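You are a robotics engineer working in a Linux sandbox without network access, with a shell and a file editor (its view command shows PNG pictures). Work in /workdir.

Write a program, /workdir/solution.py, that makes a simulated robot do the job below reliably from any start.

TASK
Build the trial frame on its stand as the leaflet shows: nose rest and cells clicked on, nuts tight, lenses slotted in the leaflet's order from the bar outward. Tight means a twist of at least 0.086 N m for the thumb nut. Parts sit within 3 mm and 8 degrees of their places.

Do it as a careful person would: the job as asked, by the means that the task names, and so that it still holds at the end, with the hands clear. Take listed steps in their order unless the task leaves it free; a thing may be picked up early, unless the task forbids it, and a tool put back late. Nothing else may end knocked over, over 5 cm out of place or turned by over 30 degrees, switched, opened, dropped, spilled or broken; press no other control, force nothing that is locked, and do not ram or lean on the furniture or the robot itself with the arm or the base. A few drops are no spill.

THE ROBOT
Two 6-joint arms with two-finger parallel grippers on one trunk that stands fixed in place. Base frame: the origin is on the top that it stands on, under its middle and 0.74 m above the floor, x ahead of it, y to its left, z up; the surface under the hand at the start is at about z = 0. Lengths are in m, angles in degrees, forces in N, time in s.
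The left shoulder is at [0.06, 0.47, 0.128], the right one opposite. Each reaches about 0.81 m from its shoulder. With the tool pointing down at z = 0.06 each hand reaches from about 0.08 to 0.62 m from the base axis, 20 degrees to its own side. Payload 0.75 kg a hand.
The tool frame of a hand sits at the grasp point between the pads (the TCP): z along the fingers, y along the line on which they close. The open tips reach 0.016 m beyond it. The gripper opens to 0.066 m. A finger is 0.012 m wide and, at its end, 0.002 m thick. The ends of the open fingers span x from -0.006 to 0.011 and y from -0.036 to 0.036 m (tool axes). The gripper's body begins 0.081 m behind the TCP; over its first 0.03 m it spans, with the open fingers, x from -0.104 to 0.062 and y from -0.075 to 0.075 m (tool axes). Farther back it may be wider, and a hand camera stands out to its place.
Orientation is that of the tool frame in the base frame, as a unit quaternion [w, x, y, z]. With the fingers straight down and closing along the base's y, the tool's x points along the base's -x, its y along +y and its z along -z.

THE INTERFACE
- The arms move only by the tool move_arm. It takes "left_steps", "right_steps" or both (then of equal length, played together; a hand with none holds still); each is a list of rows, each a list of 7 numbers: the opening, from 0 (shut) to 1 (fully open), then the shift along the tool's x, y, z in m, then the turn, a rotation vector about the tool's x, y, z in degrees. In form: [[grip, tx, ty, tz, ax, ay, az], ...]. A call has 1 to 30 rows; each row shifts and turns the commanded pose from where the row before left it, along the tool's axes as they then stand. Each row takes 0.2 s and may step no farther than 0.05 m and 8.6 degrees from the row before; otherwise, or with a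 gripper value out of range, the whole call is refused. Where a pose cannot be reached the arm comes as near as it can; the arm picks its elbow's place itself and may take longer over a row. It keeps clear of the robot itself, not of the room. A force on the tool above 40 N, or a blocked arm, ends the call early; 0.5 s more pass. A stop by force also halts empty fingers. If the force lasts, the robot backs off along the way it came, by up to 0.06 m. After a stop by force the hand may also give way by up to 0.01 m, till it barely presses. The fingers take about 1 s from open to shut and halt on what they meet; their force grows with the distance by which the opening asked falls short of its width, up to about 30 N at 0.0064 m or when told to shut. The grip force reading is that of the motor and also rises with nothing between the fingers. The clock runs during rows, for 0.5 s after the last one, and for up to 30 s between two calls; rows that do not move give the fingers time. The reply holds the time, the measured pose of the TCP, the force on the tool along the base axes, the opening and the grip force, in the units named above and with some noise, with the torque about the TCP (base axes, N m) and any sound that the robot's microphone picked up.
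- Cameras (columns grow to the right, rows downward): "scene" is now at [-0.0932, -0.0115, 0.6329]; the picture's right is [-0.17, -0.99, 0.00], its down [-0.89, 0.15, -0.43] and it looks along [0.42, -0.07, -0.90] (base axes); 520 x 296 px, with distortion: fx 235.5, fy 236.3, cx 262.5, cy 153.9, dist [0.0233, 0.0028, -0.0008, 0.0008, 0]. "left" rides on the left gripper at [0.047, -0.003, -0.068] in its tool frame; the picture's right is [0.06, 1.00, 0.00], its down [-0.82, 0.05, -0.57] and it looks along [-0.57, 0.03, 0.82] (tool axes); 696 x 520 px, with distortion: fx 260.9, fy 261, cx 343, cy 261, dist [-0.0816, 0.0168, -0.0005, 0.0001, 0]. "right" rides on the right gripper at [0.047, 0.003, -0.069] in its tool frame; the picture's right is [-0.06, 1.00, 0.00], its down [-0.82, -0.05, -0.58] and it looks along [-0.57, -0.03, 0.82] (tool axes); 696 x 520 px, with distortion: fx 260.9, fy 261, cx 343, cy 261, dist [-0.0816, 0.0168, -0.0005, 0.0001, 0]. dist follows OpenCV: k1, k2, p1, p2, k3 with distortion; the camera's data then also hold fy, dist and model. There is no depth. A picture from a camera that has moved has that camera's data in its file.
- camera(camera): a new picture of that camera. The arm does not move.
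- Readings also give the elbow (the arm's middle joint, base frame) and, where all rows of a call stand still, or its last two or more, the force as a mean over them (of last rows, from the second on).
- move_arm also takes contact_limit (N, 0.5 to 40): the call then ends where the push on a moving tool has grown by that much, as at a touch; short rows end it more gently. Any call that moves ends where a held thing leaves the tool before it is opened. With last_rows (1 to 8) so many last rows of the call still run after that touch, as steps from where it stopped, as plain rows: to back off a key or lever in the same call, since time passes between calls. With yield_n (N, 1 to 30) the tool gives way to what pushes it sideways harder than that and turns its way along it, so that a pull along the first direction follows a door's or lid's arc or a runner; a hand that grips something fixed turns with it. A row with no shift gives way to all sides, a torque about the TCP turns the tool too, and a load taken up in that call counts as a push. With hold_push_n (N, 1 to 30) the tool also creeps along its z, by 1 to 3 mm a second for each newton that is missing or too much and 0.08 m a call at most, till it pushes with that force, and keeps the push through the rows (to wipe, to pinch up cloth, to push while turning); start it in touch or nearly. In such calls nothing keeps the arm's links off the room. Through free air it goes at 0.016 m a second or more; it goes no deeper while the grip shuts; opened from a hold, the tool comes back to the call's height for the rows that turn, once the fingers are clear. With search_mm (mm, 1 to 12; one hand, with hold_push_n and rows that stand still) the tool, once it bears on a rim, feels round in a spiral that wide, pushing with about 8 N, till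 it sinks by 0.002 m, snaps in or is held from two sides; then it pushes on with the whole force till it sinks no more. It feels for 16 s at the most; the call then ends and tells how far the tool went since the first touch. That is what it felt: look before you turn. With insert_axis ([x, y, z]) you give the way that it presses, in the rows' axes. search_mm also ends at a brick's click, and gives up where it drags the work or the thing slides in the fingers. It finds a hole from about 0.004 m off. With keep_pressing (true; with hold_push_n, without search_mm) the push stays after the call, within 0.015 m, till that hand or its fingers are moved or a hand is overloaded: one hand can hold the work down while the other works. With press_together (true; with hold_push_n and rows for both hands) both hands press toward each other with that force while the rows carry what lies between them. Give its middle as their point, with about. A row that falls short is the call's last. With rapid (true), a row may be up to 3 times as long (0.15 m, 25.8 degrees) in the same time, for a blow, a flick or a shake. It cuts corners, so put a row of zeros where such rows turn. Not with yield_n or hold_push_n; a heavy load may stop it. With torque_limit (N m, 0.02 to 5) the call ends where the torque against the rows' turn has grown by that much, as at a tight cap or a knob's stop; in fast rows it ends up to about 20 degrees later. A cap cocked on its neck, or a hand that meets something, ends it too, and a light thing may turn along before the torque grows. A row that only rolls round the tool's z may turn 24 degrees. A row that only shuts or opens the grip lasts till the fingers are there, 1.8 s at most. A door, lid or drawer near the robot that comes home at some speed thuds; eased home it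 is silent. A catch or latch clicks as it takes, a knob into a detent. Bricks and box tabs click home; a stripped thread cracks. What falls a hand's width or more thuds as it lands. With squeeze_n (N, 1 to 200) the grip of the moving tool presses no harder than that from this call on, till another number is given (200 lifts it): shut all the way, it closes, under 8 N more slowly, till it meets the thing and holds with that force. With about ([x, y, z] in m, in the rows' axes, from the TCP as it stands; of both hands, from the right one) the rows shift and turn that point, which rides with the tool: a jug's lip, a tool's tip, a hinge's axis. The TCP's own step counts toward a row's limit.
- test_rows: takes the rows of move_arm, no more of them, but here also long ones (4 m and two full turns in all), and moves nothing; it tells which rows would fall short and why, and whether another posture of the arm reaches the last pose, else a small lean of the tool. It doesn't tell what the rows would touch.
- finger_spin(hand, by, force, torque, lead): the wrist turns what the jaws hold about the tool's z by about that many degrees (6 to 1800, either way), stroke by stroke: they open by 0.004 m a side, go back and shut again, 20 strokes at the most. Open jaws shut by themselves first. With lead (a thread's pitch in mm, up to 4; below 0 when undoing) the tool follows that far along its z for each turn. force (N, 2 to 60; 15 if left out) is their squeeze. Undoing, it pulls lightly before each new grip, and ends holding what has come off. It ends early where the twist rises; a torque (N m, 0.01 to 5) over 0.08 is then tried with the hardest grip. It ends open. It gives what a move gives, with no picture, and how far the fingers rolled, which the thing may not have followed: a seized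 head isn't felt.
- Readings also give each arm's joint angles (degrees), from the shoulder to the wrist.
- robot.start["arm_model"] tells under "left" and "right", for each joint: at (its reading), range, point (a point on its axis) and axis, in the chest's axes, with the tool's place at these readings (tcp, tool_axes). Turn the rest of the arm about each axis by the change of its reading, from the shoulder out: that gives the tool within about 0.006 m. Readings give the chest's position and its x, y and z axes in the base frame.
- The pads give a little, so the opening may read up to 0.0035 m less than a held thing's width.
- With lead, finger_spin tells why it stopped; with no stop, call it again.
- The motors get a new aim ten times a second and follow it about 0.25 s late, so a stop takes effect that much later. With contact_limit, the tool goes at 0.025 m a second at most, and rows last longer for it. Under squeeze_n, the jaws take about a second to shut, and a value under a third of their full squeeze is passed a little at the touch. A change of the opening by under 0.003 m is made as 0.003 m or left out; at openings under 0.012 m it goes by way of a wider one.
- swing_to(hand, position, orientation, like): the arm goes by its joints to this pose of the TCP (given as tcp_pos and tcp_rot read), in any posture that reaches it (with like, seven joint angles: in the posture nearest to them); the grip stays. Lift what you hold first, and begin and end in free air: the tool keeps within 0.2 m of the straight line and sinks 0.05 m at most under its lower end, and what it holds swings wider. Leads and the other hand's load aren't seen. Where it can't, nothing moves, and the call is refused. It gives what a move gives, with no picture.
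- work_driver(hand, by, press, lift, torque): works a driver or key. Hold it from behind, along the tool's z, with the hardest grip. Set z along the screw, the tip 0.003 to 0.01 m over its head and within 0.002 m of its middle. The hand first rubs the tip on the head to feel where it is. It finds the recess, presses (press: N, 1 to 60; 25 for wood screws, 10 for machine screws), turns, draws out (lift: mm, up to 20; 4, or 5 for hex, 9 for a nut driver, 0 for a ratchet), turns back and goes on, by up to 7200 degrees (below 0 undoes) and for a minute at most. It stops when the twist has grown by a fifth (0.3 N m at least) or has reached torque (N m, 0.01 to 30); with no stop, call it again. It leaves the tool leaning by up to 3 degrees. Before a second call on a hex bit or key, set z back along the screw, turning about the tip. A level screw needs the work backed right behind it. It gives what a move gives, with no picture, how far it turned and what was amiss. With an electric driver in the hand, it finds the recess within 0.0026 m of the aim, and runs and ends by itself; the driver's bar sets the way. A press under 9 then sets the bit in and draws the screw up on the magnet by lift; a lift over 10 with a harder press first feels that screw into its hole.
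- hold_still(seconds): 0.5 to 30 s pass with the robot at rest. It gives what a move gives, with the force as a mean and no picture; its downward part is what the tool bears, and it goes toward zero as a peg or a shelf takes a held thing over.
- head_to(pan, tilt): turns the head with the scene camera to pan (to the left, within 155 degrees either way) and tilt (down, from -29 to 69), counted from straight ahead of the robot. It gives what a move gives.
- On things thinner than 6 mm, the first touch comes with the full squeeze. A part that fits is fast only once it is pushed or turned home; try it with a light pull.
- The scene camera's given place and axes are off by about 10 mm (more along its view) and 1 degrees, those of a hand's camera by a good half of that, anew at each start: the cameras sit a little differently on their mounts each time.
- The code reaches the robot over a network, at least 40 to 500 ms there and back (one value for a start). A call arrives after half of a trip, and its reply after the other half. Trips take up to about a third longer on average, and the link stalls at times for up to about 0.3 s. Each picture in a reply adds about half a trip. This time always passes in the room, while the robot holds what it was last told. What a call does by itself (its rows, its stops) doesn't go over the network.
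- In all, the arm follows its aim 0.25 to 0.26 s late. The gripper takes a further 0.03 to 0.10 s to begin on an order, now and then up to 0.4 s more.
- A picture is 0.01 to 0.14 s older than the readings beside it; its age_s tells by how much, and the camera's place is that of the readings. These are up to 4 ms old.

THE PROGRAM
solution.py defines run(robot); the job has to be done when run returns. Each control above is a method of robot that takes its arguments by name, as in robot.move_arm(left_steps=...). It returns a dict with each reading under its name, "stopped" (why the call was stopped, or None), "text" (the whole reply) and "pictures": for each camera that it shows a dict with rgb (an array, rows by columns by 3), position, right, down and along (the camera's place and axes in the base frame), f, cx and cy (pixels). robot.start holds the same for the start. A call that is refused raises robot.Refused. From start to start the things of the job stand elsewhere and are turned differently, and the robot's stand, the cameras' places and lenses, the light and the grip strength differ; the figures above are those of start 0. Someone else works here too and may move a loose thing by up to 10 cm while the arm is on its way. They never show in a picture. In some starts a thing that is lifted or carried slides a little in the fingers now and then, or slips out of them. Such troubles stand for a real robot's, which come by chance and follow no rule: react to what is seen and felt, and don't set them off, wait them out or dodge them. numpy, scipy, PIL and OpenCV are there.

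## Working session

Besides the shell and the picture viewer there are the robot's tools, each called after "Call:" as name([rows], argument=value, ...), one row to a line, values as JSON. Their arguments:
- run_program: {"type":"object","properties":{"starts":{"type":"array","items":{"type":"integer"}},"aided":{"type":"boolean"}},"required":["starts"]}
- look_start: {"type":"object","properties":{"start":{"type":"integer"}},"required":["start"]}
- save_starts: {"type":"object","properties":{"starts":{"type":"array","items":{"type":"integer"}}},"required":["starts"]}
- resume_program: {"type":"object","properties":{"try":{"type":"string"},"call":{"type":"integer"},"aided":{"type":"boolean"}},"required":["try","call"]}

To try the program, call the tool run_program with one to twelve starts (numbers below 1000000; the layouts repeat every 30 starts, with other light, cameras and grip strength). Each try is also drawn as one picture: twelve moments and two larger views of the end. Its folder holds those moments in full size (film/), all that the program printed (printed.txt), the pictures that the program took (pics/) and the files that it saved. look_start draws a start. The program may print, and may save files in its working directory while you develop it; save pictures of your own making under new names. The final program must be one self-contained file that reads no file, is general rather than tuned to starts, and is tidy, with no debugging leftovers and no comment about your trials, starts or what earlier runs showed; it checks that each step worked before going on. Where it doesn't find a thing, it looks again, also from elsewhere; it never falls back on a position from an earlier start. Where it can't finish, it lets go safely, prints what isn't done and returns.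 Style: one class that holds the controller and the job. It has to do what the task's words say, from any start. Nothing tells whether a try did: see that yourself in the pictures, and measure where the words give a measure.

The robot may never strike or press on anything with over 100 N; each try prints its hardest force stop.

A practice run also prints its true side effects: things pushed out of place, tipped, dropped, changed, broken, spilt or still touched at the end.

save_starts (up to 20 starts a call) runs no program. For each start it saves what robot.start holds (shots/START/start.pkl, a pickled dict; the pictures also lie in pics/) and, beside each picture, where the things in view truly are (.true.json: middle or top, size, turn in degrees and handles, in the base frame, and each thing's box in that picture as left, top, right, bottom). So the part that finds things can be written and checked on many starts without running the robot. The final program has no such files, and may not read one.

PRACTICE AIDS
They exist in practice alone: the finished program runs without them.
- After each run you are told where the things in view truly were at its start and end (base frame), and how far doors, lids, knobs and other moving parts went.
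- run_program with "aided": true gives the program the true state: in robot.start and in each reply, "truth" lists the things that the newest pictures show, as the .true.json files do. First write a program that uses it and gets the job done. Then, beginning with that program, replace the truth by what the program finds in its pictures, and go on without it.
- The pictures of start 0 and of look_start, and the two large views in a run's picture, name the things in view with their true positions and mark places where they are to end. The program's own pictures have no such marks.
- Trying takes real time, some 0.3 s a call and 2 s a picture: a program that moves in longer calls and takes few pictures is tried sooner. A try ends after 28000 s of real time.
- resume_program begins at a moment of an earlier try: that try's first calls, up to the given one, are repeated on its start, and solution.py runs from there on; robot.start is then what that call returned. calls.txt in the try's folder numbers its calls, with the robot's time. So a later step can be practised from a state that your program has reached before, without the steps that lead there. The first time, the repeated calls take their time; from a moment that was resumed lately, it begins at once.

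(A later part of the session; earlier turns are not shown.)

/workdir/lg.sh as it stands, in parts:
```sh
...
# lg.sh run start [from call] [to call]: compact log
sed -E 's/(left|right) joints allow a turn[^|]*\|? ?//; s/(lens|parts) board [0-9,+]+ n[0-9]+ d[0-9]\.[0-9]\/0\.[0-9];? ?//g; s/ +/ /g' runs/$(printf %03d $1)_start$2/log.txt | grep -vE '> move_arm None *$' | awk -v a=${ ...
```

Call:
run_program(starts=[46,76,106,136,166,5,7,8,10,11,13,14], aided=true)

```text
start 46: the program ran to its end; ended at 966 s after 490 calls; force stops 0; side effects: none; picture: runs/019_start46/film.png
truly, at the start (base frame, m): trial frame stand middle [0.291, 0.031, 0.041], turned 91.0 degrees; bridge bar middle [0.4, -0.195, 0.032], turned -85.0 degrees; side arm middle [0.338, 0.341, 0.033], turned -92.0 degrees; side arm middle [0.337, 0.303, 0.033], turned -92.0 degrees; minus sphere lens middle [0.331, -0.199, 0.038], turned -85.0 degrees; plus sphere lens middle [0.266, -0.142, 0.038], turned -85.0 degrees; minus cylinder lens middle [0.276, -0.265, 0.038], turned -85.0 degrees; plus cylinder lens middle [0.325, -0.137, 0.038], turned -85.0 degrees; filter lens middle [0.271, -0.204, 0.038], turned -85.0 degrees; prism lens middle [0.336, -0.26, 0.038], turned -85.0 degrees; nose rest middle [0.267, 0.197, 0.04], turned -92.0 degrees; lens cell middle [0.401, 0.203, 0.042], turned -92.0 degrees; thumb nut middle [0.298, 0.27, 0.014], turned -52.0 degrees; lens cell middle [0.335, 0.206, 0.042], turned -92.0 degrees; thumb nut middle [0.37, 0.27, 0.014], turned 1.0 degrees; frame parts board middle [0.336, 0.26, 0.035], turned -92.0 degrees
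truly, at the end (base frame, m): trial frame stand middle [0.29, 0.029, 0.041], turned 90.0 degrees; bridge bar middle [0.184, -0.056, 0.012], turned 132.0 degrees; side arm middle [0.167, -0.103, 0.012], turned 86.0 degrees; side arm middle [0.08, -0.033, 0.013], turned 118.0 degrees; minus sphere lens middle [0.333, -0.202, 0.038], turned -85.0 degrees; plus sphere lens middle [0.268, -0.146, 0.038], turned -85.0 degrees; minus cylinder lens middle [0.279, -0.269, 0.038], turned -85.0 degrees; plus cylinder lens middle [0.328, -0.14, 0.038], turned -85.0 degrees; filter lens middle [0.274, -0.207, 0.038], turned -85.0 degrees; prism lens middle [0.339, -0.264, 0.038], turned -85.0 degrees; nose rest middle [0.267, 0.193, 0.04], turned -92.0 degrees; lens cell middle [0.401, 0.203, 0.042], turned -92.0 degrees; lens cell middle [0.335, 0.21, 0.042], turned -91.0 degrees; thumb nut middle [0.138, -0.004, 0.026], turned -54.0 degrees; trial lens board middle [0.342, -0.203, 0.012], turned -85.0 degrees; frame parts board middle [0.336, 0.26, 0.035], turned -92.0 degrees

start 76: the program ran to its end; ended at 1057 s after 422 calls; force stops 0; side effects: none; picture: runs/019_start76/film.png
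truly, at the start (base frame, m): trial frame stand middle [0.291, 0.031, 0.041], turned 91.0 degrees; bridge bar middle [0.401, -0.195, 0.032], turned -85.0 degrees; side arm middle [0.338, 0.341, 0.033], turned -92.0 degrees; side arm middle [0.337, 0.303, 0.033], turned -92.0 degrees; minus sphere lens middle [0.331, -0.199, 0.038], turned -85.0 degrees; plus sphere lens middle [0.266, -0.142, 0.038], turned -85.0 degrees; minus cylinder lens middle [0.276, -0.265, 0.038], turned -85.0 degrees; plus cylinder lens middle [0.325, -0.137, 0.038], turned -85.0 degrees; filter lens middle [0.271, -0.204, 0.038], turned -85.0 degrees; prism lens middle [0.336, -0.26, 0.038], turned -85.0 degrees; nose rest middle [0.267, 0.197, 0.04], turned -92.0 degrees; lens cell middle [0.401, 0.203, 0.042], turned -92.0 degrees; thumb nut middle [0.298, 0.27, 0.014], turned -52.0 degrees; lens cell middle [0.335, 0.206, 0.042], turned -92.0 degrees; thumb nut middle [0.37, 0.27, 0.014], turned 1.0 degrees; trial lens board middle [0.339, -0.2, 0.012], turned -85.0 degrees
truly, at the end (base frame, m): trial frame stand middle [0.289, 0.032, 0.041], turned 92.0 degrees; bridge bar middle [0.319, 0.033, 0.076], turned 92.0 degrees; side arm middle [0.258, -0.039, 0.067], turned 92.0 degrees; side arm middle [0.253, 0.1, 0.067], turned 92.0 degrees; minus sphere lens middle [0.331, -0.198, 0.038], turned -85.0 degrees; plus sphere lens middle [0.266, -0.142, 0.038], turned -85.0 degrees; minus cylinder lens middle [0.277, -0.265, 0.038], turned -85.0 degrees; plus cylinder lens middle [0.326, -0.137, 0.038], turned -85.0 degrees; filter lens middle [0.271, -0.203, 0.038], turned -85.0 degrees; prism lens middle [0.336, -0.26, 0.038], turned -85.0 degrees; nose rest middle [0.267,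 0.197, 0.04], turned -92.0 degrees; lens cell middle [0.401, 0.203, 0.042], turned -92.0 degrees; thumb nut middle [0.322, -0.037, 0.088], turned 118.0 degrees; lens cell middle [0.335, 0.206, 0.042], turned -92.0 degrees; thumb nut middle [0.317, 0.103, 0.086], turned -114.0 degrees; frame parts board middle [0.336, 0.261, 0.035], turned -92.0 degrees

start 106: the program ran to its end; ended at 807 s after 308 calls; force stops 0; side effects: none; picture: runs/019_start106/film.png
truly, at the start (base frame, m): trial frame stand middle [0.291, 0.031, 0.041], turned 91.0 degrees; bridge bar middle [0.4, -0.195, 0.032], turned -85.0 degrees; side arm middle [0.338, 0.341, 0.033], turned -92.0 degrees; side arm middle [0.337, 0.303, 0.033], turned -92.0 degrees; minus sphere lens middle [0.331, -0.199, 0.038], turned -85.0 degrees; plus sphere lens middle [0.266, -0.142, 0.038], turned -85.0 degrees; minus cylinder lens middle [0.276, -0.265, 0.038], turned -85.0 degrees; plus cylinder lens middle [0.325, -0.137, 0.038], turned -85.0 degrees; filter lens middle [0.271, -0.204, 0.038], turned -85.0 degrees; prism lens middle [0.336, -0.26, 0.038], turned -85.0 degrees; nose rest middle [0.267, 0.197, 0.04], turned -92.0 degrees; lens cell middle [0.401, 0.203, 0.042], turned -92.0 degrees; thumb nut middle [0.298, 0.27, 0.014], turned -52.0 degrees; lens cell middle [0.335, 0.206, 0.042], turned -92.0 degrees; thumb nut middle [0.37, 0.27, 0.014], turned 1.0 degrees; frame parts board middle [0.336, 0.26, 0.035], turned -92.0 degrees
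truly, at the end (base frame, m): trial frame stand middle [0.292, 0.029, 0.041], turned 90.0 degrees; bridge bar middle [0.322, 0.028, 0.076], turned 90.0 degrees; side arm middle [0.258, 0.098, 0.067], turned 91.0 degrees; side arm middle [0.259, -0.041, 0.067], turned 90.0 degrees; minus sphere lens middle [0.331, -0.199, 0.038], turned -85.0 degrees; plus sphere lens middle [0.266, -0.142, 0.038], turned -85.0 degrees; minus cylinder lens middle [0.276, -0.265, 0.038], turned -85.0 degrees; plus cylinder lens middle [0.325, -0.137, 0.038], turned -85.0 degrees; filter lens middle [0.271, -0.204, 0.038], turned -85.0 degrees; prism lens middle [0.336, -0.26, 0.038], turned -85.0 degrees; nose rest middle [0.267, 0.197, 0.04], turned -92.0 degrees; lens cell middle [0.401, 0.203, 0.042], turned -92.0 degrees; thumb nut middle [0.322, -0.042, 0.088], turned 54.0 degrees; lens cell middle [0.335, 0.206, 0.042], turned -92.0 degrees; thumb nut middle [0.321, 0.098, 0.086], turned -100.0 degrees; frame parts board middle [0.336, 0.26, 0.035], turned -92.0 degrees

start 136: the program ran to its end; ended at 460 s after 321 calls; force stops 0; side effects: none; picture: runs/019_start136/film.png
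truly, at the start (base frame, m): trial frame stand middle [0.291, 0.031, 0.041], turned 91.0 degrees; bridge bar middle [0.4, -0.195, 0.032], turned -85.0 degrees; side arm middle [0.338, 0.341, 0.033], turned -92.0 degrees; side arm middle [0.337, 0.303, 0.033], turned -92.0 degrees; minus sphere lens middle [0.331, -0.199, 0.038], turned -85.0 degrees; plus sphere lens middle [0.266, -0.142, 0.038], turned -85.0 degrees; minus cylinder lens middle [0.276, -0.265, 0.038], turned -85.0 degrees; plus cylinder lens middle [0.325, -0.137, 0.038], turned -85.0 degrees; filter lens middle [0.271, -0.204, 0.038], turned -85.0 degrees; prism lens middle [0.336, -0.26, 0.038], turned -85.0 degrees; nose rest middle [0.267, 0.197, 0.04], turned -92.0 degrees; lens cell middle [0.401, 0.203, 0.042], turned -92.0 degrees; thumb nut middle [0.298, 0.27, 0.014], turned -52.0 degrees; lens cell middle [0.335, 0.206, 0.042], turned -92.0 degrees; thumb nut middle [0.37, 0.27, 0.014], turned 1.0 degrees; trial lens board middle [0.339, -0.2, 0.012], turned -85.0 degrees
truly, at the end (base frame, m): trial frame stand middle [0.291, 0.031, 0.041], turned 91.0 degrees; bridge bar middle [0.325, 0.032, 0.077], turned 91.0 degrees; side arm middle [0.338, 0.34, 0.033], turned -92.0 degrees; side arm middle [0.336, 0.302, 0.033], turned -92.0 degrees; minus sphere lens middle [0.164, -0.045, 0.016], turned -61.0 degrees; plus sphere lens middle [0.265, -0.142, 0.038], turned -85.0 degrees; minus cylinder lens middle [0.275, -0.265, 0.038], turned -85.0 degrees; plus cylinder lens middle [0.325, -0.137, 0.038], turned -85.0 degrees; filter lens middle [0.27, -0.204, 0.038], turned -85.0 degrees; prism lens middle [0.335, -0.261, 0.038], turned -85.0 degrees; nose rest middle [0.267,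 0.197, 0.04], turned -92.0 degrees; lens cell middle [0.319, 0.064, 0.048], turned 92.0 degrees; thumb nut middle [0.298, 0.27, 0.014], turned -52.0 degrees; lens cell middle [0.32, 0.0, 0.048], turned 91.0 degrees; thumb nut middle [0.369, 0.27, 0.014], turned 1.0 degrees; frame parts board middle [0.336, 0.26, 0.035], turned -92.0 degrees

start 166: the program ran to its end; ended at 1163 s after 647 calls; force stops 0; side effects: trial prism is still touched; picture: runs/019_start166/film.png
truly, at the start (base frame, m): trial frame stand middle [0.291, 0.031, 0.041], turned 91.0 degrees; bridge bar middle [0.4, -0.195, 0.032], turned -85.0 degrees; side arm middle [0.338, 0.341, 0.033], turned -92.0 degrees; side arm middle [0.337, 0.303, 0.033], turned -92.0 degrees; minus sphere lens middle [0.331, -0.199, 0.038], turned -85.0 degrees; plus sphere lens middle [0.266, -0.142, 0.038], turned -85.0 degrees; minus cylinder lens middle [0.276, -0.265, 0.038], turned -85.0 degrees; plus cylinder lens middle [0.325, -0.137, 0.038], turned -85.0 degrees; filter lens middle [0.271, -0.204, 0.038], turned -85.0 degrees; prism lens middle [0.336, -0.26, 0.038], turned -85.0 degrees; nose rest middle [0.267, 0.197, 0.04], turned -92.0 degrees; lens cell middle [0.401, 0.203, 0.042], turned -92.0 degrees; thumb nut middle [0.298, 0.27, 0.014], turned -52.0 degrees; lens cell middle [0.335, 0.206, 0.042], turned -92.0 degrees; thumb nut middle [0.37, 0.27, 0.014], turned 1.0 degrees; frame parts board middle [0.336, 0.26, 0.035], turned -92.0 degrees
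truly, at the end (base frame, m): trial frame stand middle [0.291, 0.031, 0.041], turned 91.0 degrees; bridge bar middle [0.323, 0.031, 0.077], turned 91.0 degrees; side arm middle [0.338, 0.34, 0.033], turned -92.0 degrees; side arm middle [0.337, 0.302, 0.033], turned -92.0 degrees; minus sphere lens middle [0.334, 0.01, 0.045], turned 126.0 degrees; plus sphere lens middle [0.111, 0.018, 0.016], turned -61.0 degrees; minus cylinder lens middle [0.292, -0.184, 0.016], turned -15.0 degrees; plus cylinder lens middle [0.107, -0.077, 0.016], turned -62.0 degrees; filter lens middle [0.347, 0.025, 0.034], turned 95.0 degrees; prism lens middle [0.227, 0.007, 0.177], turned 140.0 degrees; nose rest middle [0.268, 0.197, 0.04], turned -92.0 degrees; lens cell middle [0.327, 0.064, 0.047], turned 92.0 degrees; thumb nut middle [0.299, 0.269, 0.014], turned -51.0 degrees; lens cell middle [0.328, -0.001, 0.047], turned 91.0 degrees; trial lens board middle [0.337, -0.2, 0.012], turned -86.0 degrees; frame parts board middle [0.337, 0.26, 0.035], turned -92.0 degrees

start 5: the program ran to its end; ended at 570 s after 329 calls; force stops 1, the hardest at 42 N; side effects: none; picture: runs/019_start5/film.png
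truly, at the start (base frame, m): trial frame stand middle [0.257, 0.024, 0.041], turned -172.0 degrees; bridge bar middle [0.381, -0.223, 0.032], turned -99.0 degrees; side arm middle [0.321, 0.333, 0.033], turned -90.0 degrees; side arm middle [0.321, 0.295, 0.033], turned -90.0 degrees; minus sphere lens middle [0.312, -0.21, 0.038], turned -99.0 degrees; plus sphere lens middle [0.263, -0.139, 0.038], turned -99.0 degrees; minus cylinder lens middle [0.243, -0.261, 0.038], turned -99.0 degrees; plus cylinder lens middle [0.322, -0.148, 0.038], turned -99.0 degrees; filter lens middle [0.253, -0.2, 0.038], turned -99.0 degrees; prism lens middle [0.302, -0.271, 0.038], turned -99.0 degrees; nose rest middle [0.215, 0.214, 0.012], turned -163.0 degrees; lens cell middle [0.389, 0.198, 0.042], turned -90.0 degrees; thumb nut middle [0.276, 0.142, 0.007], turned 0.0 degrees; lens cell middle [0.323, 0.198, 0.042], turned -90.0 degrees; thumb nut middle [0.254, 0.243, 0.014], turned -76.0 degrees; trial lens board middle [0.32, -0.213, 0.012], turned -99.0 degrees
truly, at the end (base frame, m): trial frame stand middle [0.257, 0.025, 0.041], turned -172.0 degrees; bridge bar middle [0.116, -0.117, 0.009], turned -180.0 degrees; side arm middle [0.321, 0.333, 0.033], turned -90.0 degrees; side arm middle [0.321, 0.295, 0.033], turned -90.0 degrees; plus sphere lens middle [0.262, -0.138, 0.038], turned -99.0 degrees; minus cylinder lens middle [0.241, -0.261, 0.038], turned -99.0 degrees; plus cylinder lens middle [0.321, -0.148, 0.038], turned -99.0 degrees; filter lens middle [0.252, -0.2, 0.038], turned -99.0 degrees; nose rest middle [0.116, -0.13, 0.014], turned -180.0 degrees; lens cell middle [0.389, 0.198, 0.042], turned -90.0 degrees; thumb nut middle [0.276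, 0.142, 0.007], turned 0.0 degrees; lens cell middle [0.323, 0.198, 0.042], turned -90.0 degrees; thumb nut middle [0.254, 0.243, 0.014], turned -76.0 degrees; trial frame leaflet middle [0.585, -0.011, 0.133], turned -93.0 degrees; trial lens board middle [0.318, -0.213, 0.012], turned -99.0 degrees; frame parts board middle [0.322, 0.253, 0.035], turned -90.0 degrees

start 7: the program ran to its end; ended at 1321 s after 564 calls; force stops 0; side effects: none; picture: runs/019_start7/film.png
truly, at the start (base frame, m): trial frame stand middle [0.309, 0.014, 0.041], turned -88.0 degrees; bridge bar middle [0.397, -0.206, 0.032], turned -86.0 degrees; side arm middle [0.321, 0.333, 0.033], turned -90.0 degrees; side arm middle [0.321, 0.295, 0.033], turned -90.0 degrees; minus sphere lens middle [0.327, -0.209, 0.038], turned -86.0 degrees; plus sphere lens middle [0.262, -0.152, 0.038], turned -86.0 degrees; minus cylinder lens middle [0.272, -0.275, 0.038], turned -86.0 degrees; plus cylinder lens middle [0.322, -0.147, 0.038], turned -86.0 degrees; filter lens middle [0.267, -0.213, 0.038], turned -86.0 degrees; prism lens middle [0.331, -0.271, 0.038], turned -86.0 degrees; nose rest middle [0.219, 0.214, 0.012], turned -162.0 degrees; lens cell middle [0.389, 0.198, 0.042], turned -90.0 degrees; thumb nut middle [0.354, 0.137, 0.006], turned 50.0 degrees; lens cell middle [0.275, 0.19, 0.028], turned -128.0 degrees; thumb nut middle [0.287, 0.251, 0.014], turned -90.0 degrees; trial lens board middle [0.335, -0.21, 0.012], turned -86.0 degrees
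truly, at the end (base frame, m): trial frame stand middle [0.31, 0.009, 0.041], turned -87.0 degrees; bridge bar middle [0.28, 0.007, 0.076], turned -87.0 degrees; side arm middle [0.121, -0.001, 0.006], turned -151.0 degrees; side arm middle [0.341, 0.08, 0.067], turned -87.0 degrees; minus sphere lens middle [0.327, -0.209, 0.038], turned -86.0 degrees; plus sphere lens middle [0.262, -0.152, 0.038], turned -86.0 degrees; minus cylinder lens middle [0.272, -0.275, 0.038], turned -86.0 degrees; plus cylinder lens middle [0.322, -0.147, 0.038], turned -86.0 degrees; filter lens middle [0.267, -0.213, 0.038], turned -86.0 degrees; prism lens middle [0.331, -0.271, 0.038], turned -86.0 degrees; nose rest middle [0.286, 0.007, 0.062], turned -87.0 degrees; lens cell middle [0.267, 0.038, 0.048], turned -87.0 degrees; thumb nut middle [0.354, 0.137, 0.006], turned 50.0 degrees; lens cell middle [0.27, -0.026, 0.048], turned -88.0 degrees; thumb nut middle [0.277, 0.077, 0.086], turned -63.0 degrees; frame parts board middle [0.322, 0.254, 0.035], turned -90.0 degrees

start 8: the program ran to its end; ended at 1249 s after 721 calls; force stops 0; side effects: none; picture: runs/019_start8/film.png
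truly, at the start (base frame, m): trial frame stand middle [0.236, 0.029, 0.041], turned 174.0 degrees; bridge bar middle [0.38, -0.212, 0.032], turned -84.0 degrees; side arm middle [0.288, 0.328, 0.033], turned -81.0 degrees; side arm middle [0.294, 0.29, 0.033], turned -81.0 degrees; minus sphere lens middle [0.31, -0.217, 0.038], turned -84.0 degrees; plus sphere lens middle [0.244, -0.162, 0.038], turned -84.0 degrees; minus cylinder lens middle [0.257, -0.285, 0.038], turned -84.0 degrees; plus cylinder lens middle [0.304, -0.156, 0.038], turned -84.0 degrees; filter lens middle [0.25, -0.223, 0.038], turned -84.0 degrees; prism lens middle [0.316, -0.279, 0.038], turned -84.0 degrees; nose rest middle [0.224, 0.2, 0.016], turned 82.0 degrees; lens cell middle [0.38, 0.159, 0.028], turned -3.0 degrees; thumb nut middle [0.337, 0.258, 0.014], turned 23.0 degrees; lens cell middle [0.312, 0.195, 0.042], turned -81.0 degrees; thumb nut middle [0.303, 0.254, 0.014], turned -26.0 degrees; trial lens board middle [0.318, -0.219, 0.012], turned -84.0 degrees
truly, at the end (base frame, m): trial frame stand middle [0.237, 0.029, 0.041], turned 174.0 degrees; bridge bar middle [0.24, 0.059, 0.076], turned 174.0 degrees; side arm middle [0.164, 0.003, 0.067], turned 174.0 degrees; side arm middle [0.303, -0.011, 0.067], turned 173.0 degrees; minus sphere lens middle [0.31, -0.217, 0.038], turned -84.0 degrees; plus sphere lens middle [0.244, -0.162, 0.038], turned -84.0 degrees; minus cylinder lens middle [0.256, -0.285, 0.038], turned -84.0 degrees; plus cylinder lens middle [0.304, -0.156, 0.038], turned -84.0 degrees; filter lens middle [0.25, -0.224, 0.038], turned -84.0 degrees; prism lens middle [0.316, -0.279, 0.038], turned -84.0 degrees; nose rest middle [0.24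, 0.053, 0.062], turned 174.0 degrees; lens cell middle [0.21, 0.074, 0.048], turned 174.0 degrees; thumb nut middle [0.337, 0.258, 0.014], turned 23.0 degrees; lens cell middle [0.273, 0.067, 0.048], turned 174.0 degrees; thumb nut middle [0.291, 0.056, 0.083], turned 75.0 degrees; frame parts board middle [0.302, 0.249, 0.035], turned -81.0 degrees

start 10: the program ran to its end; ended at 1166 s after 575 calls; force stops 0; side effects: trial plus is still touched; picture: runs/019_start10/film.png
truly, at the start (base frame, m): trial frame stand middle [0.266, -0.031, 0.041], turned 85.0 degrees; bridge bar middle [0.403, -0.264, 0.032], turned -88.0 degrees; side arm middle [0.34, 0.287, 0.033], turned -94.0 degrees; side arm middle [0.338, 0.249, 0.033], turned -94.0 degrees; minus sphere lens middle [0.333, -0.265, 0.038], turned -88.0 degrees; plus sphere lens middle [0.27, -0.205, 0.038], turned -88.0 degrees; minus cylinder lens middle [0.275, -0.329, 0.038], turned -88.0 degrees; plus cylinder lens middle [0.33, -0.203, 0.038], turned -88.0 degrees; filter lens middle [0.273, -0.267, 0.038], turned -88.0 degrees; prism lens middle [0.335, -0.327, 0.038], turned -88.0 degrees; nose rest middle [0.277, 0.159, 0.016], turned 63.0 degrees; lens cell middle [0.399, 0.148, 0.042], turned -94.0 degrees; thumb nut middle [0.336, 0.207, 0.014], turned 18.0 degrees; lens cell middle [0.333, 0.152, 0.042], turned -94.0 degrees; thumb nut middle [0.236, 0.131, 0.014], turned -53.0 degrees; trial lens board middle [0.341, -0.267, 0.012], turned -88.0 degrees
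truly, at the end (base frame, m): trial frame stand middle [0.267, -0.032, 0.041], turned 85.0 degrees; bridge bar middle [0.298, -0.035, 0.076], turned 85.0 degrees; side arm middle [0.242, 0.04, 0.068], turned 85.0 degrees; side arm middle [0.134, 0.149, 0.006], turned -1.0 degrees; minus sphere lens middle [0.307, -0.067, 0.061], turned 87.0 degrees; plus sphere lens middle [0.323, -0.424, 0.246], turned 100.0 degrees; minus cylinder lens middle [0.275, -0.329, 0.038], turned -88.0 degrees; plus cylinder lens middle [0.33, -0.203, 0.038], turned -88.0 degrees; filter lens middle [0.273, -0.267, 0.038], turned -88.0 degrees; prism lens middle [0.335, -0.327, 0.038], turned -88.0 degrees; nose rest middle [0.291, -0.034, 0.063], turned 83.0 degrees; lens cell middle [0.303, -0.067, 0.048], turned 85.0 degrees; thumb nut middle [0.335, 0.207, 0.014], turned 18.0 degrees; lens cell middle [0.309, -0.004, 0.048], turned 85.0 degrees; thumb nut middle [0.306, 0.035, 0.089], turned -142.0 degrees; frame parts board middle [0.335, 0.207, 0.035], turned -94.0 degrees

start 11: the program ran to its end; ended at 1277 s after 782 calls; force stops 1, the hardest at 40 N; side effects: none; picture: runs/019_start11/film.png
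truly, at the start (base frame, m): trial frame stand middle [0.328, 0.013, 0.041], turned -90.0 degrees; bridge bar middle [0.388, -0.208, 0.032], turned -92.0 degrees; side arm middle [0.321, 0.333, 0.033], turned -90.0 degrees; side arm middle [0.321, 0.295, 0.033], turned -90.0 degrees; minus sphere lens middle [0.319, -0.204, 0.038], turned -92.0 degrees; plus sphere lens middle [0.261, -0.14, 0.038], turned -92.0 degrees; minus cylinder lens middle [0.257, -0.264, 0.038], turned -92.0 degrees; plus cylinder lens middle [0.321, -0.142, 0.038], turned -92.0 degrees; filter lens middle [0.259, -0.202, 0.038], turned -92.0 degrees; prism lens middle [0.317, -0.266, 0.038], turned -92.0 degrees; nose rest middle [0.236, 0.241, 0.014], turned 12.0 degrees; lens cell middle [0.375, 0.164, 0.02], turned -108.0 degrees; thumb nut middle [0.412, 0.237, 0.014], turned 28.0 degrees; lens cell middle [0.323, 0.198, 0.042], turned -90.0 degrees; thumb nut middle [0.32, 0.139, 0.006], turned 112.0 degrees; trial lens board middle [0.326, -0.206, 0.012], turned -92.0 degrees
truly, at the end (base frame, m): trial frame stand middle [0.328, 0.013, 0.041], turned -90.0 degrees; bridge bar middle [0.298, 0.013, 0.076], turned -90.0 degrees; side arm middle [0.361, -0.057, 0.067], turned -90.0 degrees; side arm middle [0.362, 0.083, 0.067], turned -90.0 degrees; minus sphere lens middle [0.319, -0.204, 0.038], turned -92.0 degrees; plus sphere lens middle [0.261, -0.14, 0.038], turned -92.0 degrees; minus cylinder lens middle [0.257, -0.264, 0.038], turned -92.0 degrees; plus cylinder lens middle [0.321, -0.142, 0.038], turned -92.0 degrees; filter lens middle [0.259, -0.202, 0.038], turned -92.0 degrees; prism lens middle [0.317, -0.266, 0.038], turned -92.0 degrees; nose rest middle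 [0.162, 0.001, 0.008], turned 128.0 degrees; lens cell middle [0.179, -0.013, 0.018], turned -102.0 degrees; thumb nut middle [0.412, 0.237, 0.014], turned 28.0 degrees; lens cell middle [0.287, 0.045, 0.048], turned -91.0 degrees; thumb nut middle [0.299, 0.083, 0.088], turned 28.0 degrees; frame parts board middle [0.322, 0.253, 0.035], turned -90.0 degrees

start 13: the program ran to its end; ended at 1154 s after 628 calls; force stops 0; side effects: none; picture: runs/019_start13/film.png
truly, at the start (base frame, m): trial frame stand middle [0.298, 0.031, 0.041], turned 171.0 degrees; bridge bar middle [0.377, -0.204, 0.032], turned -87.0 degrees; side arm middle [0.331, 0.337, 0.033], turned -93.0 degrees; side arm middle [0.329, 0.299, 0.033], turned -93.0 degrees; minus sphere lens middle [0.307, -0.205, 0.038], turned -87.0 degrees; plus sphere lens middle [0.244, -0.146, 0.038], turned -87.0 degrees; minus cylinder lens middle [0.25, -0.27, 0.038], turned -87.0 degrees; plus cylinder lens middle [0.304, -0.143, 0.038], turned -87.0 degrees; filter lens middle [0.247, -0.208, 0.038], turned -87.0 degrees; prism lens middle [0.309, -0.267, 0.038], turned -87.0 degrees; nose rest middle [0.219, 0.252, 0.013], turned 177.0 degrees; lens cell middle [0.413, 0.255, 0.028], turned 171.0 degrees; thumb nut middle [0.204, 0.297, 0.006], turned -158.0 degrees; lens cell middle [0.326, 0.202, 0.042], turned -93.0 degrees; thumb nut middle [0.387, 0.166, 0.014], turned -90.0 degrees; trial lens board middle [0.315, -0.207, 0.012], turned -87.0 degrees
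truly, at the end (base frame, m): trial frame stand middle [0.298, 0.031, 0.041], turned 171.0 degrees; bridge bar middle [0.303, 0.06, 0.076], turned 171.0 degrees; side arm middle [0.224, 0.009, 0.067], turned 171.0 degrees; side arm middle [0.362, -0.013, 0.067], turned 170.0 degrees; minus sphere lens middle [0.141, -0.084, 0.016], turned 30.0 degrees; plus sphere lens middle [0.244, -0.146, 0.038], turned -87.0 degrees; plus cylinder lens middle [0.304, -0.143, 0.038], turned -87.0 degrees; filter lens middle [0.247, -0.208, 0.038], turned -87.0 degrees; nose rest middle [0.302, 0.055, 0.062], turned 171.0 degrees; lens cell middle [0.273, 0.077, 0.048], turned 170.0 degrees; lens cell middle [0.336, 0.067, 0.048], turned 171.0 degrees; thumb nut middle [0.372, 0.049, 0.086], turned 5.0 degrees; trial lens board middle [0.315, -0.207, 0.012], turned -87.0 degrees; orange t-shirt middle [0.302, 0.487, 0.028], its own corners (two of the hem, then the upper outer ends) [[0.239, 0.505, 0.002], [0.267, 0.418, 0.002], [0.298, 0.391, 0.001], [0.258, 0.569, 0.001]], the middle of its top edge [0.401, 0.466, 0.002], 20% lying open; frame parts board middle [0.328, 0.257, 0.035], turned -93.0 degrees

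start 14: the program ran to its end; ended at 1155 s after 647 calls; force stops 1, the hardest at 40 N; side effects: trial minus is still touched; picture: runs/019_start14/film.png
truly, at the start (base frame, m): trial frame stand middle [0.307, 0.017, 0.041], turned -86.0 degrees; bridge bar middle [0.41, -0.221, 0.032], turned -89.0 degrees; side arm middle [0.321, 0.333, 0.033], turned -90.0 degrees; side arm middle [0.321, 0.295, 0.033], turned -90.0 degrees; minus sphere lens middle [0.34, -0.22, 0.038], turned -89.0 degrees; plus sphere lens middle [0.279, -0.159, 0.038], turned -89.0 degrees; minus cylinder lens middle [0.281, -0.283, 0.038], turned -89.0 degrees; plus cylinder lens middle [0.339, -0.158, 0.038], turned -89.0 degrees; filter lens middle [0.28, -0.221, 0.038], turned -89.0 degrees; prism lens middle [0.341, -0.282, 0.038], turned -89.0 degrees; nose rest middle [0.247, 0.204, 0.016], turned 131.0 degrees; lens cell middle [0.382, 0.25, 0.028], turned 107.0 degrees; thumb nut middle [0.319, 0.267, 0.014], turned -91.0 degrees; lens cell middle [0.338, 0.151, 0.018], turned -64.0 degrees; thumb nut middle [0.266, 0.141, 0.007], turned -2.0 degrees; frame parts board middle [0.322, 0.253, 0.035], turned -90.0 degrees
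truly, at the end (base frame, m): trial frame stand middle [0.306, 0.015, 0.041], turned -85.0 degrees; bridge bar middle [0.274, 0.007, 0.083], turned -86.0 degrees; side arm middle [0.341, -0.054, 0.07], turned -82.0 degrees; side arm middle [0.331, 0.086, 0.069], turned -82.0 degrees; minus sphere lens middle [0.172, 0.035, 0.153], turned -152.0 degrees; plus sphere lens middle [0.277, -0.159, 0.038], turned -89.0 degrees; minus cylinder lens middle [0.279, -0.283, 0.038], turned -89.0 degrees; plus cylinder lens middle [0.337, -0.158, 0.038], turned -89.0 degrees; filter lens middle [0.278, -0.221, 0.038], turned -89.0 degrees; prism lens middle [0.339, -0.282, 0.038], turned -89.0 degrees; nose rest middle [0.279, 0.008, 0.069], turned -86.0 degrees; lens cell middle [0.26, 0.038, 0.055], turned -86.0 degrees; thumb nut middle [0.279, -0.063, 0.097], turned -157.0 degrees; lens cell middle [0.338, 0.151, 0.018], turned -64.0 degrees; thumb nut middle [0.153, -0.003, 0.007], turned 151.0 degrees; orange t-shirt middle [0.302, 0.487, 0.028], its own corners (two of the hem, then the upper outer ends) [[0.239, 0.505, 0.002], [0.267, 0.418, 0.002], [0.298, 0.391, 0.001], [0.258, 0.569, 0.001]], the middle of its top edge [0.401, 0.466, 0.002], 20% lying open
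```

```bash
cd /workdir
grep -hE "spun|finger_spin|  nut | row " runs/019_start106/log.txt | sed -E 's/(left|right) joints allow a turn[^|]*\|? ?//; s/ +/ /g; s/\[stopped,.*//' | cut -c1-250 | head -48
```

```text
 379 c198 > finger_spin None fingers rolled: 691.0 | strokes: 8
 379 c198 spun {'by': 1800, 'force': 15, 'torque': 0.1, 'lead': 0.7} [58.5 33.9 63.9 -1.9 85.9 1.8] -> [ 58.4 33.9 63.2 -1.8 86.9 148.8] op 24.10 tq [-0.08, 0.05, -0.01] [0.9 3.9 1.4] tool [-1.2 0.1 11.7] 
 379 c199 nut [-0.3 0. 2.9] 0.85
 450 c200 > finger_spin the grip shut on nothing fingers rolled: 180.0 | strokes: 2 | stopped: the grip shut on nothing
 450 c200 spun {'by': 1800, 'force': 15, 'torque': 0.1, 'lead': 0.7} [ 58.5 33.6 63.6 -1.8 86.7 148.9] -> [58.3 34. 62.1 -1.3 88.7 35.7] op 0.00 tq [-0.07, -0.03, -0.02] [-1.6 -1.8 -1.3] tool [-2.2 2. 16.2] 
 450 c201 nut [-0.3 0. 2.9] 0.86
 452 c202 row 0.42 -20 q6 15.90 tq [0.0, -0.12, -0.03] op 28.00
 453 c203 row 0.42 -20 q6 -3.98 tq [-0.03, 0.12, 0.0] op 28.00
 455 c204 row 0.42 -20 q6 -23.88 tq [-0.07, 0.07, -0.02] op 28.00
 456 c205 row 0.42 2 q6 -22.27 tq [-0.1, 0.1, -0.02] op 28.00
 458 c206 row 0.42 2 q6 -20.48 tq [0.03, -0.03, 0.04] op 28.00
 459 c207 row 0.42 2 q6 -18.55 tq [-0.08, 0.1, -0.01] op 28.00
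 461 c208 row 0 0 q6 -18.38 tq [-0.08, 0.01, 0.01] op 0.00
 462 c209 row 0 1 q6 -17.48 tq [0.1, -0.09, -0.02] op 0.00
 464 c210 row 0 1 q6 -16.30 tq [-0.15, 0.04, 0.0] op 0.00
 465 c211 row 0 1 q6 -15.41 tq [0.13, -0.07, 0.03] op 0.00
 467 c212 row 0 1 q6 -14.57 tq [-0.09, 0.01, 0.03] op 0.00
 468 c213 row 0 1 q6 -13.59 tq [0.08, -0.11, 0.04] op 0.00
 470 c214 row 0 1 q6 -12.61 tq [0.16, -0.06, 0.01] op 0.00
 472 c215 row 0 1 q6 -11.61 tq [-0.11, 0.07, 0.03] op 0.00
 473 c216 row 0 1 q6 -10.80 tq [0.09, -0.06, 0.02] op 0.00
 475 c217 row 0.42 0 q6 -10.55 tq [-0.1, 0.06, -0.01] op 28.00
 478 c218 > finger_spin the jaws are shut, and hold nothing fingers rolled: 0.0 | strokes: 0 | stopped: the jaws are shut, and hold nothing
 478 c218 spun {'by': 360, 'force': 15, 'torque': 0.15, 'lead': 0.7} [ 58.1 33.9 62.1 -1.2 88.6 -10.6] -> [ 58.2 33.9 62. -1.6 88.5 -10.4] op 0.00 tq [0.07, -0.09, 0.0] [-0.8 -2. -1. ] tool [-2.5 -0.4 17.6] 
 478 c219 nut [-0.3 0. 2.9] 0.86
 481 c220 > finger_spin the jaws are shut, and hold nothing fingers rolled: 0.0 | strokes: 0 | stopped: the jaws are shut, and hold nothing
 481 c220 spun {'by': 360, 'force': 15, 'torque': 0.22, 'lead': 0.7} [ 58.3 33.9 62. -1.6 88.3 -10.2] -> [ 58.2 33.9 62. -1.6 88.5 -10.4] op 0.00 tq [0.08, -0.04, 0.0] [ 0.1 -1.4 -0.4] tool [-3. 0.1 17.7] 
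 481 c221 nut [-0.3 0. 3. ] 0.86
 484 c222 > finger_spin the jaws are shut, and hold nothing fingers rolled: 0.0 | strokes: 0 | stopped: the jaws are shut, and hold nothing
 484 c222 spun {'by': 360, 'force': 15, 'torque': 0.35, 'lead': 0.7} [ 58.3 33.9 62. -1.6 88.3 -10.2] -> [ 58.2 33.9 62. -1.6 88.5 -10.4] op 0.00 tq [0.08, -0.05, 0.02] [-0.9 -1.8 -0.9] tool [-3. 0.4 17.7] 
 484 c223 nut [-0.3 0. 3. ] 0.86
 487 c224 > finger_spin the jaws are shut, and hold nothing fingers rolled: 0.0 | strokes: 0 | stopped: the jaws are shut, and hold nothing
 487 c224 spun {'by': 360, 'force': 15, 'torque': 0.6, 'lead': 0.7} [ 58.3 33.9 62. -1.6 88.3 -10.2] -> [ 58.2 33.9 62. -1.6 88.5 -10.4] op 0.00 tq [0.05, -0.02, 0.02] [-0.6 -1. 0.2] tool [-2.9 0.4 17.7] 
 487 c225 nut [-0.3 0. 3. ] 0.86
 622 c278 > finger_spin None fingers rolled: 786.0 | strokes: 8
 622 c278 spun {'by': 1800, 'force': 15, 'torque': 0.1, 'lead': 0.7} [56.2 20. 86. -1.3 71.2 -3.4] -> [ 56.3 20. 85.4 -1.6 71.7 -155.2] op 24.80 tq [0.06, 0.06, 0.01] [-0.3 -0.7 0.7] tool [-1.4 -0.4 13.9] 
 622 c279 nut [-0.2 -0.1 4.1] 0.69
 684 c280 > finger_spin None fingers rolled: 660.0 | strokes: 7
 684 c280 spun {'by': 1800, 'force': 15, 'torque': 0.1, 'lead': 0.7} [ 56.4 20. 85.4 -1.8 71.8 -155.1] -> [ 56.3 19.9 85.8 -1.6 71.7 -156.8] op 24.80 tq [-0.12, -0.04, 0.02] [ 0.5 0. -1.1] tool [ 0.1 0.4 12.9] 
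 684 c281 nut [-0.2 -0.1 4. ] 0.89
 686 c282 row 0.42 -20 q6 -137.06 tq [-0.13, -0.06, -0.01] op 28.00
 687 c283 row 0.42 -20 q6 -117.05 tq [0.15, 0.09, -0.05] op 28.00
 689 c284 row 0.42 -20 q6 -97.13 tq [0.0, -0.01, 0.0] op 28.00
 690 c285 row 0.42 2 q6 -98.53 tq [0.0, 0.0, 0.02] op 28.00
 692 c286 row 0.42 2 q6 -100.52 tq [0.0, 0.02, 0.0] op 28.00
 693 c287 row 0.42 2 q6 -102.55 tq [-0.04, -0.03, -0.01] op 28.00
 695 c288 row 0 0 q6 -102.82 tq [-0.03, 0.0, 0.02] op 14.00
 696 c289 row 0 1 q6 -103.49 tq [-0.01, 0.09, 0.03] op 14.00
```

```bash
cd /workdir && for s in 46 76 106 136 166 5 7 8 10 11 13 14; do echo "== $s"; grep -E "SETBACK|SKIPPED|Error" runs/019_start$s/log.txt | sed -E 's/ +/ /g; s/SETBACK the //' | awk '{$1="";print}' | cut -c1-90 | awk '{k=$0; sub(/^ c[0-9]+ /,"",k); if(k==p){n++}else{if(p)printf "%s%s;",f,(n>1?" x" n:""); f=$0;n=1;p=k}} END{print f,(n>1?" x" n:"")}' | cut -c1-900; done
```

```text
== 46
 c69 bar does not go in; c73 stand does not show; c93 bar does not go in x2; c160 right hand does not come into line; c415 right nut does not show x2; c428 bar is not as it was; c488 SETBACK there is no way to get the bar to its place  x15
== 76
 c69 bar does not go in; c73 stand does not show; c123 bar does not go in  x3
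== 106
 
== 136
 c64 bar does not go in; c69 stand does not show; c97 right hand does not come into line; c262 red lens does not go in; c265 bar is not as it was; c321 bar has moved; c321 SETBACK there is no way to get the bar to its place  x19
== 166
 c52 bar does not go in; c161 bar is not as it was; c213 stand does not show; c224 black lens does not show; c274 right arm has no clear way x6; c292 SKIPPED black lens the right arm has no clear way; c309 stand does not show; c317 right arm was stopped: stopped in row 5 (right hand): the held thing left the tool; ; c333 yellow lens does not show; c352 yellow lens is not between the fingers as it should be x2; c384 SKIPPED yellow lens the yellow lens does not show; c404 blue lens does not show; c472 blue lens is not between the fingers as it should be x4; c559 SKIPPED blue lens the blue lens is not between the fingers as it should be; s.now>LIMIT: raise TimeoutError; 
== 5
 c179 right arm was stopped: stopped in row 2 (right hand): the force on the tool passed i; c183 bar is not as it was; c240 bar is nowhere to be seen x2; c328 SETBACK there is no way to get the bar to its place  x23
== 7
 c186 right cell has moved; c243 right cell does not go in; c313 bar is not as it was x10; c446 SKIPPED right side arm the bar is not as it was; s.now>LIMIT: raise TimeoutError; 
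== 8
 c79 bar does not go in; c141 nose rest does not show; c454 left nut is nowhere to be seen x5; s.now>LIMIT: raise TimeoutError; 
== 10
 c299 left hand does not come into line; c304 left arm was stopped: stopped in row 30 (left hand): the arm was blocked; the comman; c306 left arm was stopped: stopped in row 14 (left hand): the arm was blocked; the comman x5; c316 left arm was stopped: stopped in row 15 (left hand): the arm was blocked; the comman x3; c322 SKIPPED left side arm the left arm was stopped: stopped in row 15 (left hand): the a; c324 left arm was stopped: stopped in row 16 (left hand): the arm was blocked; the comman; c326 SKIPPED left side arm the left arm was stopped: stopped in row 15 (left hand): the a; c328 left arm was stopped: stopped in row 15 (left hand): the arm was blocked; the comman; c330 SKIPPED left side arm the left arm was stopped: stopped in row 15 (left hand): the a; c332 left arm was stopped: stopped in row 16 (left hand): the arm was blocked; the comman; c334 SKIPPED left side arm the lef
== 11
 c160 right arm was stopped: stopped in row 2 (right hand): the force on the tool passed i; c164 bar is not as it was x2; c402 SKIPPED nose rest the bar is not as it was; c527 bar is not as it was; c596 SKIPPED right cell there is no way to get the right cell to its place; c627 left side arm does not go in; c669 bar is not as it was x2; s.now>LIMIT: raise TimeoutError; 
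== 13
 c63 stand does not show x8; c354 bar is not as it was; c495 SKIPPED right nut there is no way to get the right nut to its place; c551 red lens does not show; c619 red lens is not between the fingers as it should be; s.now>LIMIT: raise TimeoutError; 
== 14
 c237 SKIPPED right cell there is no way to get the right cell to its place; c287 bar is not as it was x2; c358 left nut does not show x5; c383 SKIPPED left nut the left nut does not show; c451 right nut does not show x2; c505 bar is not as it was; c593 right hand does not come into line x2; c621 right arm was stopped: stopped in row 7 (right hand): the force on the tool passed i; c629 red lens does not show x2; s.now>LIMIT: raise TimeoutError; 
```

```bash
cd /workdir && cat > nl.sh <<'E'
grep -hE "spun|finger_spin|  nut | row |TIGHTEN" runs/$(printf %03d $1)_start$2/log.txt | sed -E "s/(left|right) joints allow a turn[^|]*\|? ?//; s/ +/ /g; s/\[stopped,.*//; s/\{'by.*\}//; s/spun +\[[^]]* ([-0-9.]+) *\] -> \[[^]]* ([-0-9.]+) *\]/q6 \1>\2/" | awk '/ row /{ if($4==0&&$5==1){split($0,a,"[][]"); split(a[2],b,", "); printf "%s/%s ",$7,b[3]} ; next} {$2="";print}' | cut -c1-200
E
for s in 106 76 7 13; do echo "== $s"; bash nl.sh 19 $s | tail -n +$([ $s = 106 ] && echo 20 || echo 1); done
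```

```text
== 106
536  TIGHTEN right nut
622  > finger_spin None fingers rolled: 786.0 | strokes: 8
622  q6 -3.4>-155.2 op 24.80 tq [0.06, 0.06, 0.01] [-0.3 -0.7 0.7] tool [-1.4 -0.4 13.9]
622  nut [-0.2 -0.1 4.1] 0.69
684  > finger_spin None fingers rolled: 660.0 | strokes: 7
684  q6 -155.1>-156.8 op 24.80 tq [-0.12, -0.04, 0.02] [ 0.5 0. -1.1] tool [ 0.1 0.4 12.9]
684  nut [-0.2 -0.1 4. ] 0.89
-103.49/0.03 -104.68/0.04 -105.49/0.04 -106.66/0.06 -107.57/0.05 -108.74/0.04 -109.37/0.05 -110.58/0.06 736  > finger_spin None fingers rolled: 360.0 | strokes: 3
736  q6 -110.8>-109.9 op 24.10 tq [-0.07, -0.09, 0.02] [-0.1 0.1 -0.7] tool [ 0.5 1.6 11.9]
736  nut [ 0. -0. 2.8] 1.10
772  > finger_spin None fingers rolled: 360.0 | strokes: 3
772  q6 -109.9>-162.1 op 43.00 tq [0.11, 0.04, 0.02] [ 2.7 -4.8 1.3] tool [-0.4 0.7 11.9]
772  nut [-0. -0. 1.7] 1.35
799  > finger_spin it turns too hard, or the strokes slip, at about 0.14 N m fingers rolled: 44.0 | strokes: 2 | stopped: it turns too hard, or the strokes slip, at about 0.14 N m
799  q6 -162.>-22. op 24.10 tq [0.1, 0.03, 0.01] [ 1.4 -0.5 0.4] tool [ 6.4 -3.9 11.1]
799  nut [-0. 0.1 1.6] 1.19
803  > finger_spin the jaws are shut, and hold nothing fingers rolled: 0.0 | strokes: 0 | stopped: the jaws are shut, and hold nothing
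803  q6 -22.>-22. op 0.00 tq [-0.05, 0.03, 0.02] [-0.8 1.4 -0.5] tool [10.1 -0.2 11.3]
803  nut [-0. 0.1 1.6] 1.19
== 76
519  TIGHTEN left nut
584  > finger_spin None fingers rolled: 360.0 | strokes: 4
584  q6 1.8>9.2 op 44.30 tq [0.1, -0.09, 0.02] [-0.6 0. -0.1] tool [-2.5 -0.4 14.7]
584  nut [-0.3 -0.1 4.3] 1.52
618  > finger_spin None fingers rolled: 360.0 | strokes: 4
618  q6 9.1>116.3 op 23.90 tq [-0.09, 0.02, 0.01] [2.6 2.7 1.2] tool [-0.8 0.9 13.1]
618  nut [-0.6 0.3 4.4] 1.41
662  > finger_spin None fingers rolled: 360.0 | strokes: 5
662  q6 116.4>127.7 op 25.10 tq [-0.14, 0.09, 0.0] [1.8 1.9 1. ] tool [-0.4 0.2 15.2]
662  nut [-0.6 0.4 4.1] 1.28
703  > finger_spin the grip shut on nothing fingers rolled: 140.0 | strokes: 3 | stopped: the grip shut on nothing
703  q6 127.8>87. op 0.00 tq [0.1, -0.09, 0.0] [-2. -4.5 -1.5] tool [-0.9 -0.7 16.4]
703  nut [-0.7 0.4 4.1] 1.32
33.54/-0.03 34.67/0.03 35.66/0.0 36.57/0.02 37.63/0.04 38.52/0.03 39.51/0.02 40.55/0.0 785  TIGHTEN right nut
838  > finger_spin None fingers rolled: 360.0 | strokes: 5
838  q6 -4.2>-133.9 op 24.80 tq [-0.03, -0.04, -0.02] [ 1.2 -1. 0.1] tool [-0.2 0.7 10.3]
838  nut [-0.2 0. 3.8] 0.73
867  > finger_spin None fingers rolled: 360.0 | strokes: 3
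867  q6 -133.9>-133.6 op 24.20 tq [-0.08, -0.1, -0.05] [-2.1 1.9 -0.1] tool [-0.6 -0.8 12.2]
867  nut [-0.2 -0. 3.5] 0.89
895  > finger_spin None fingers rolled: 360.0 | strokes: 3
895  q6 -133.5>-132.9 op 23.20 tq [-0.06, -0.11, 0.01] [-1.1 2.2 -1. ] tool [ 0.5 -0.5 11.2]
895  nut [-0.1 -0. 2.7] 0.91
924  > finger_spin None fingers rolled: 360.0 | strokes: 3
924  q6 -132.9>-132.3 op 24.20 tq [-0.07, -0.1, 0.02] [-0.9 0.8 -1. ] tool [ 0.8 0.6 10.5]
924  nut [ 0.1 -0.1 2.9] 0.90
952  > finger_spin None fingers rolled: 360.0 | strokes: 3
952  q6 -132.3>-131.8 op 24.20 tq [-0.03, -0.04, -0.01] [-1. 2.5 0.3] tool [-0.6 -0.2 11.6]
952  nut [ 0. -0.1 2.3] 0.98
997  > finger_spin None fingers rolled: 360.0 | strokes: 4
997  q6 -131.8>-71.4 op 43.70 tq [-0.1, -0.09, 0.0] [-0.8 1.4 -0.2] tool [ 0.4 -0.2 12.4]
997  nut [ 0.1 -0.1 1.1] 1.03
1026  > finger_spin the twist at the wrist rose to the torque asked for fingers rolled: 56.0 | strokes: 3 | stopped: the twist at the wrist rose to the torque asked for
1026  q6 -71.4>-77.1 op 44.00 tq [-0.09, -0.08, -0.06] [-1.4 1.6 0. ] tool [ 1. 1.9 11.4]
1026  nut [0.2 0. 1.7] 1.19
-23.71/0.08 -24.67/0.03 -26.05/0.03 -26.77/0.02 -27.79/0.02 -28.77/-0.02 -29.78/0.0 -30.76/0.04 
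== 7
1077  TIGHTEN left nut
1163  > finger_spin None fingers rolled: 1050.0 | strokes: 7
1163  q6 2.6>-143.5 op 25.20 tq [0.12, 0.06, 0.02] [ 1.4 -1.8 1.8] tool [-0.4 -2.6 9.6]
1163  nut [ 0.3 -0.3 3.2] 0.97
1224  > finger_spin None fingers rolled: 910.0 | strokes: 6
1224  q6 -143.6>-150.4 op 25.20 tq [0.04, 0.07, 0.01] [ 2.2 -4.9 1.5] tool [-3.2 -0.2 9.7]
1224  nut [ 0.2 -0.2 2.2] 0.89
1288  > finger_spin the grip shut on nothing fingers rolled: 231.0 | strokes: 4 | stopped: the grip shut on nothing
1288  q6 -150.4>-58.4 op 0.00 tq [0.13, 0.02, -0.03] [-0.3 -0.4 1.3] tool [-4.2 2.9 10.2]
1288  nut [ 0.2 -0.2 2.2] 0.88
-5.07/0.07 -6.03/0.05 -7.18/0.06 -8.25/0.05 -9.40/0.04 -9.99/-0.06 -10.92/0.0 -11.73/0.02 
== 13
747  TIGHTEN left nut
818  > finger_spin None fingers rolled: 1050.0 | strokes: 7
818  q6 -5.4>-152.2 op 24.20 tq [0.05, 0.03, 0.02] [ 0.9 -0.3 0.5] tool [-0.5 0.5 13. ]
818  nut [-0.5 0.2 2.9] 0.58
886  > finger_spin None fingers rolled: 1080.0 | strokes: 7
886  q6 -152.1>-149.8 op 24.10 tq [0.06, 0.01, 0.0] [ 0.2 -0.8 -0.3] tool [-0.3 -0.1 12.1]
886  nut [-0.5 0.2 1.1] 0.57
908  > finger_spin the twist at the wrist rose to the torque asked for fingers rolled: 47.0 | strokes: 2 | stopped: the twist at the wrist rose to the torque asked for
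908  q6 -149.8>35.9 op 23.20 tq [-0.05, -0.03, -0.03] [-0.4 1.5 -1. ] tool [-0.1 0.1 12.1]
908  nut [-0.4 0.2 0.3] 0.53
88.84/-0.08 87.74/-0.04 86.96/0.0 86.22/0.06 85.50/0.07 84.40/0.09 83.50/0.1 82.53/0.1 
```

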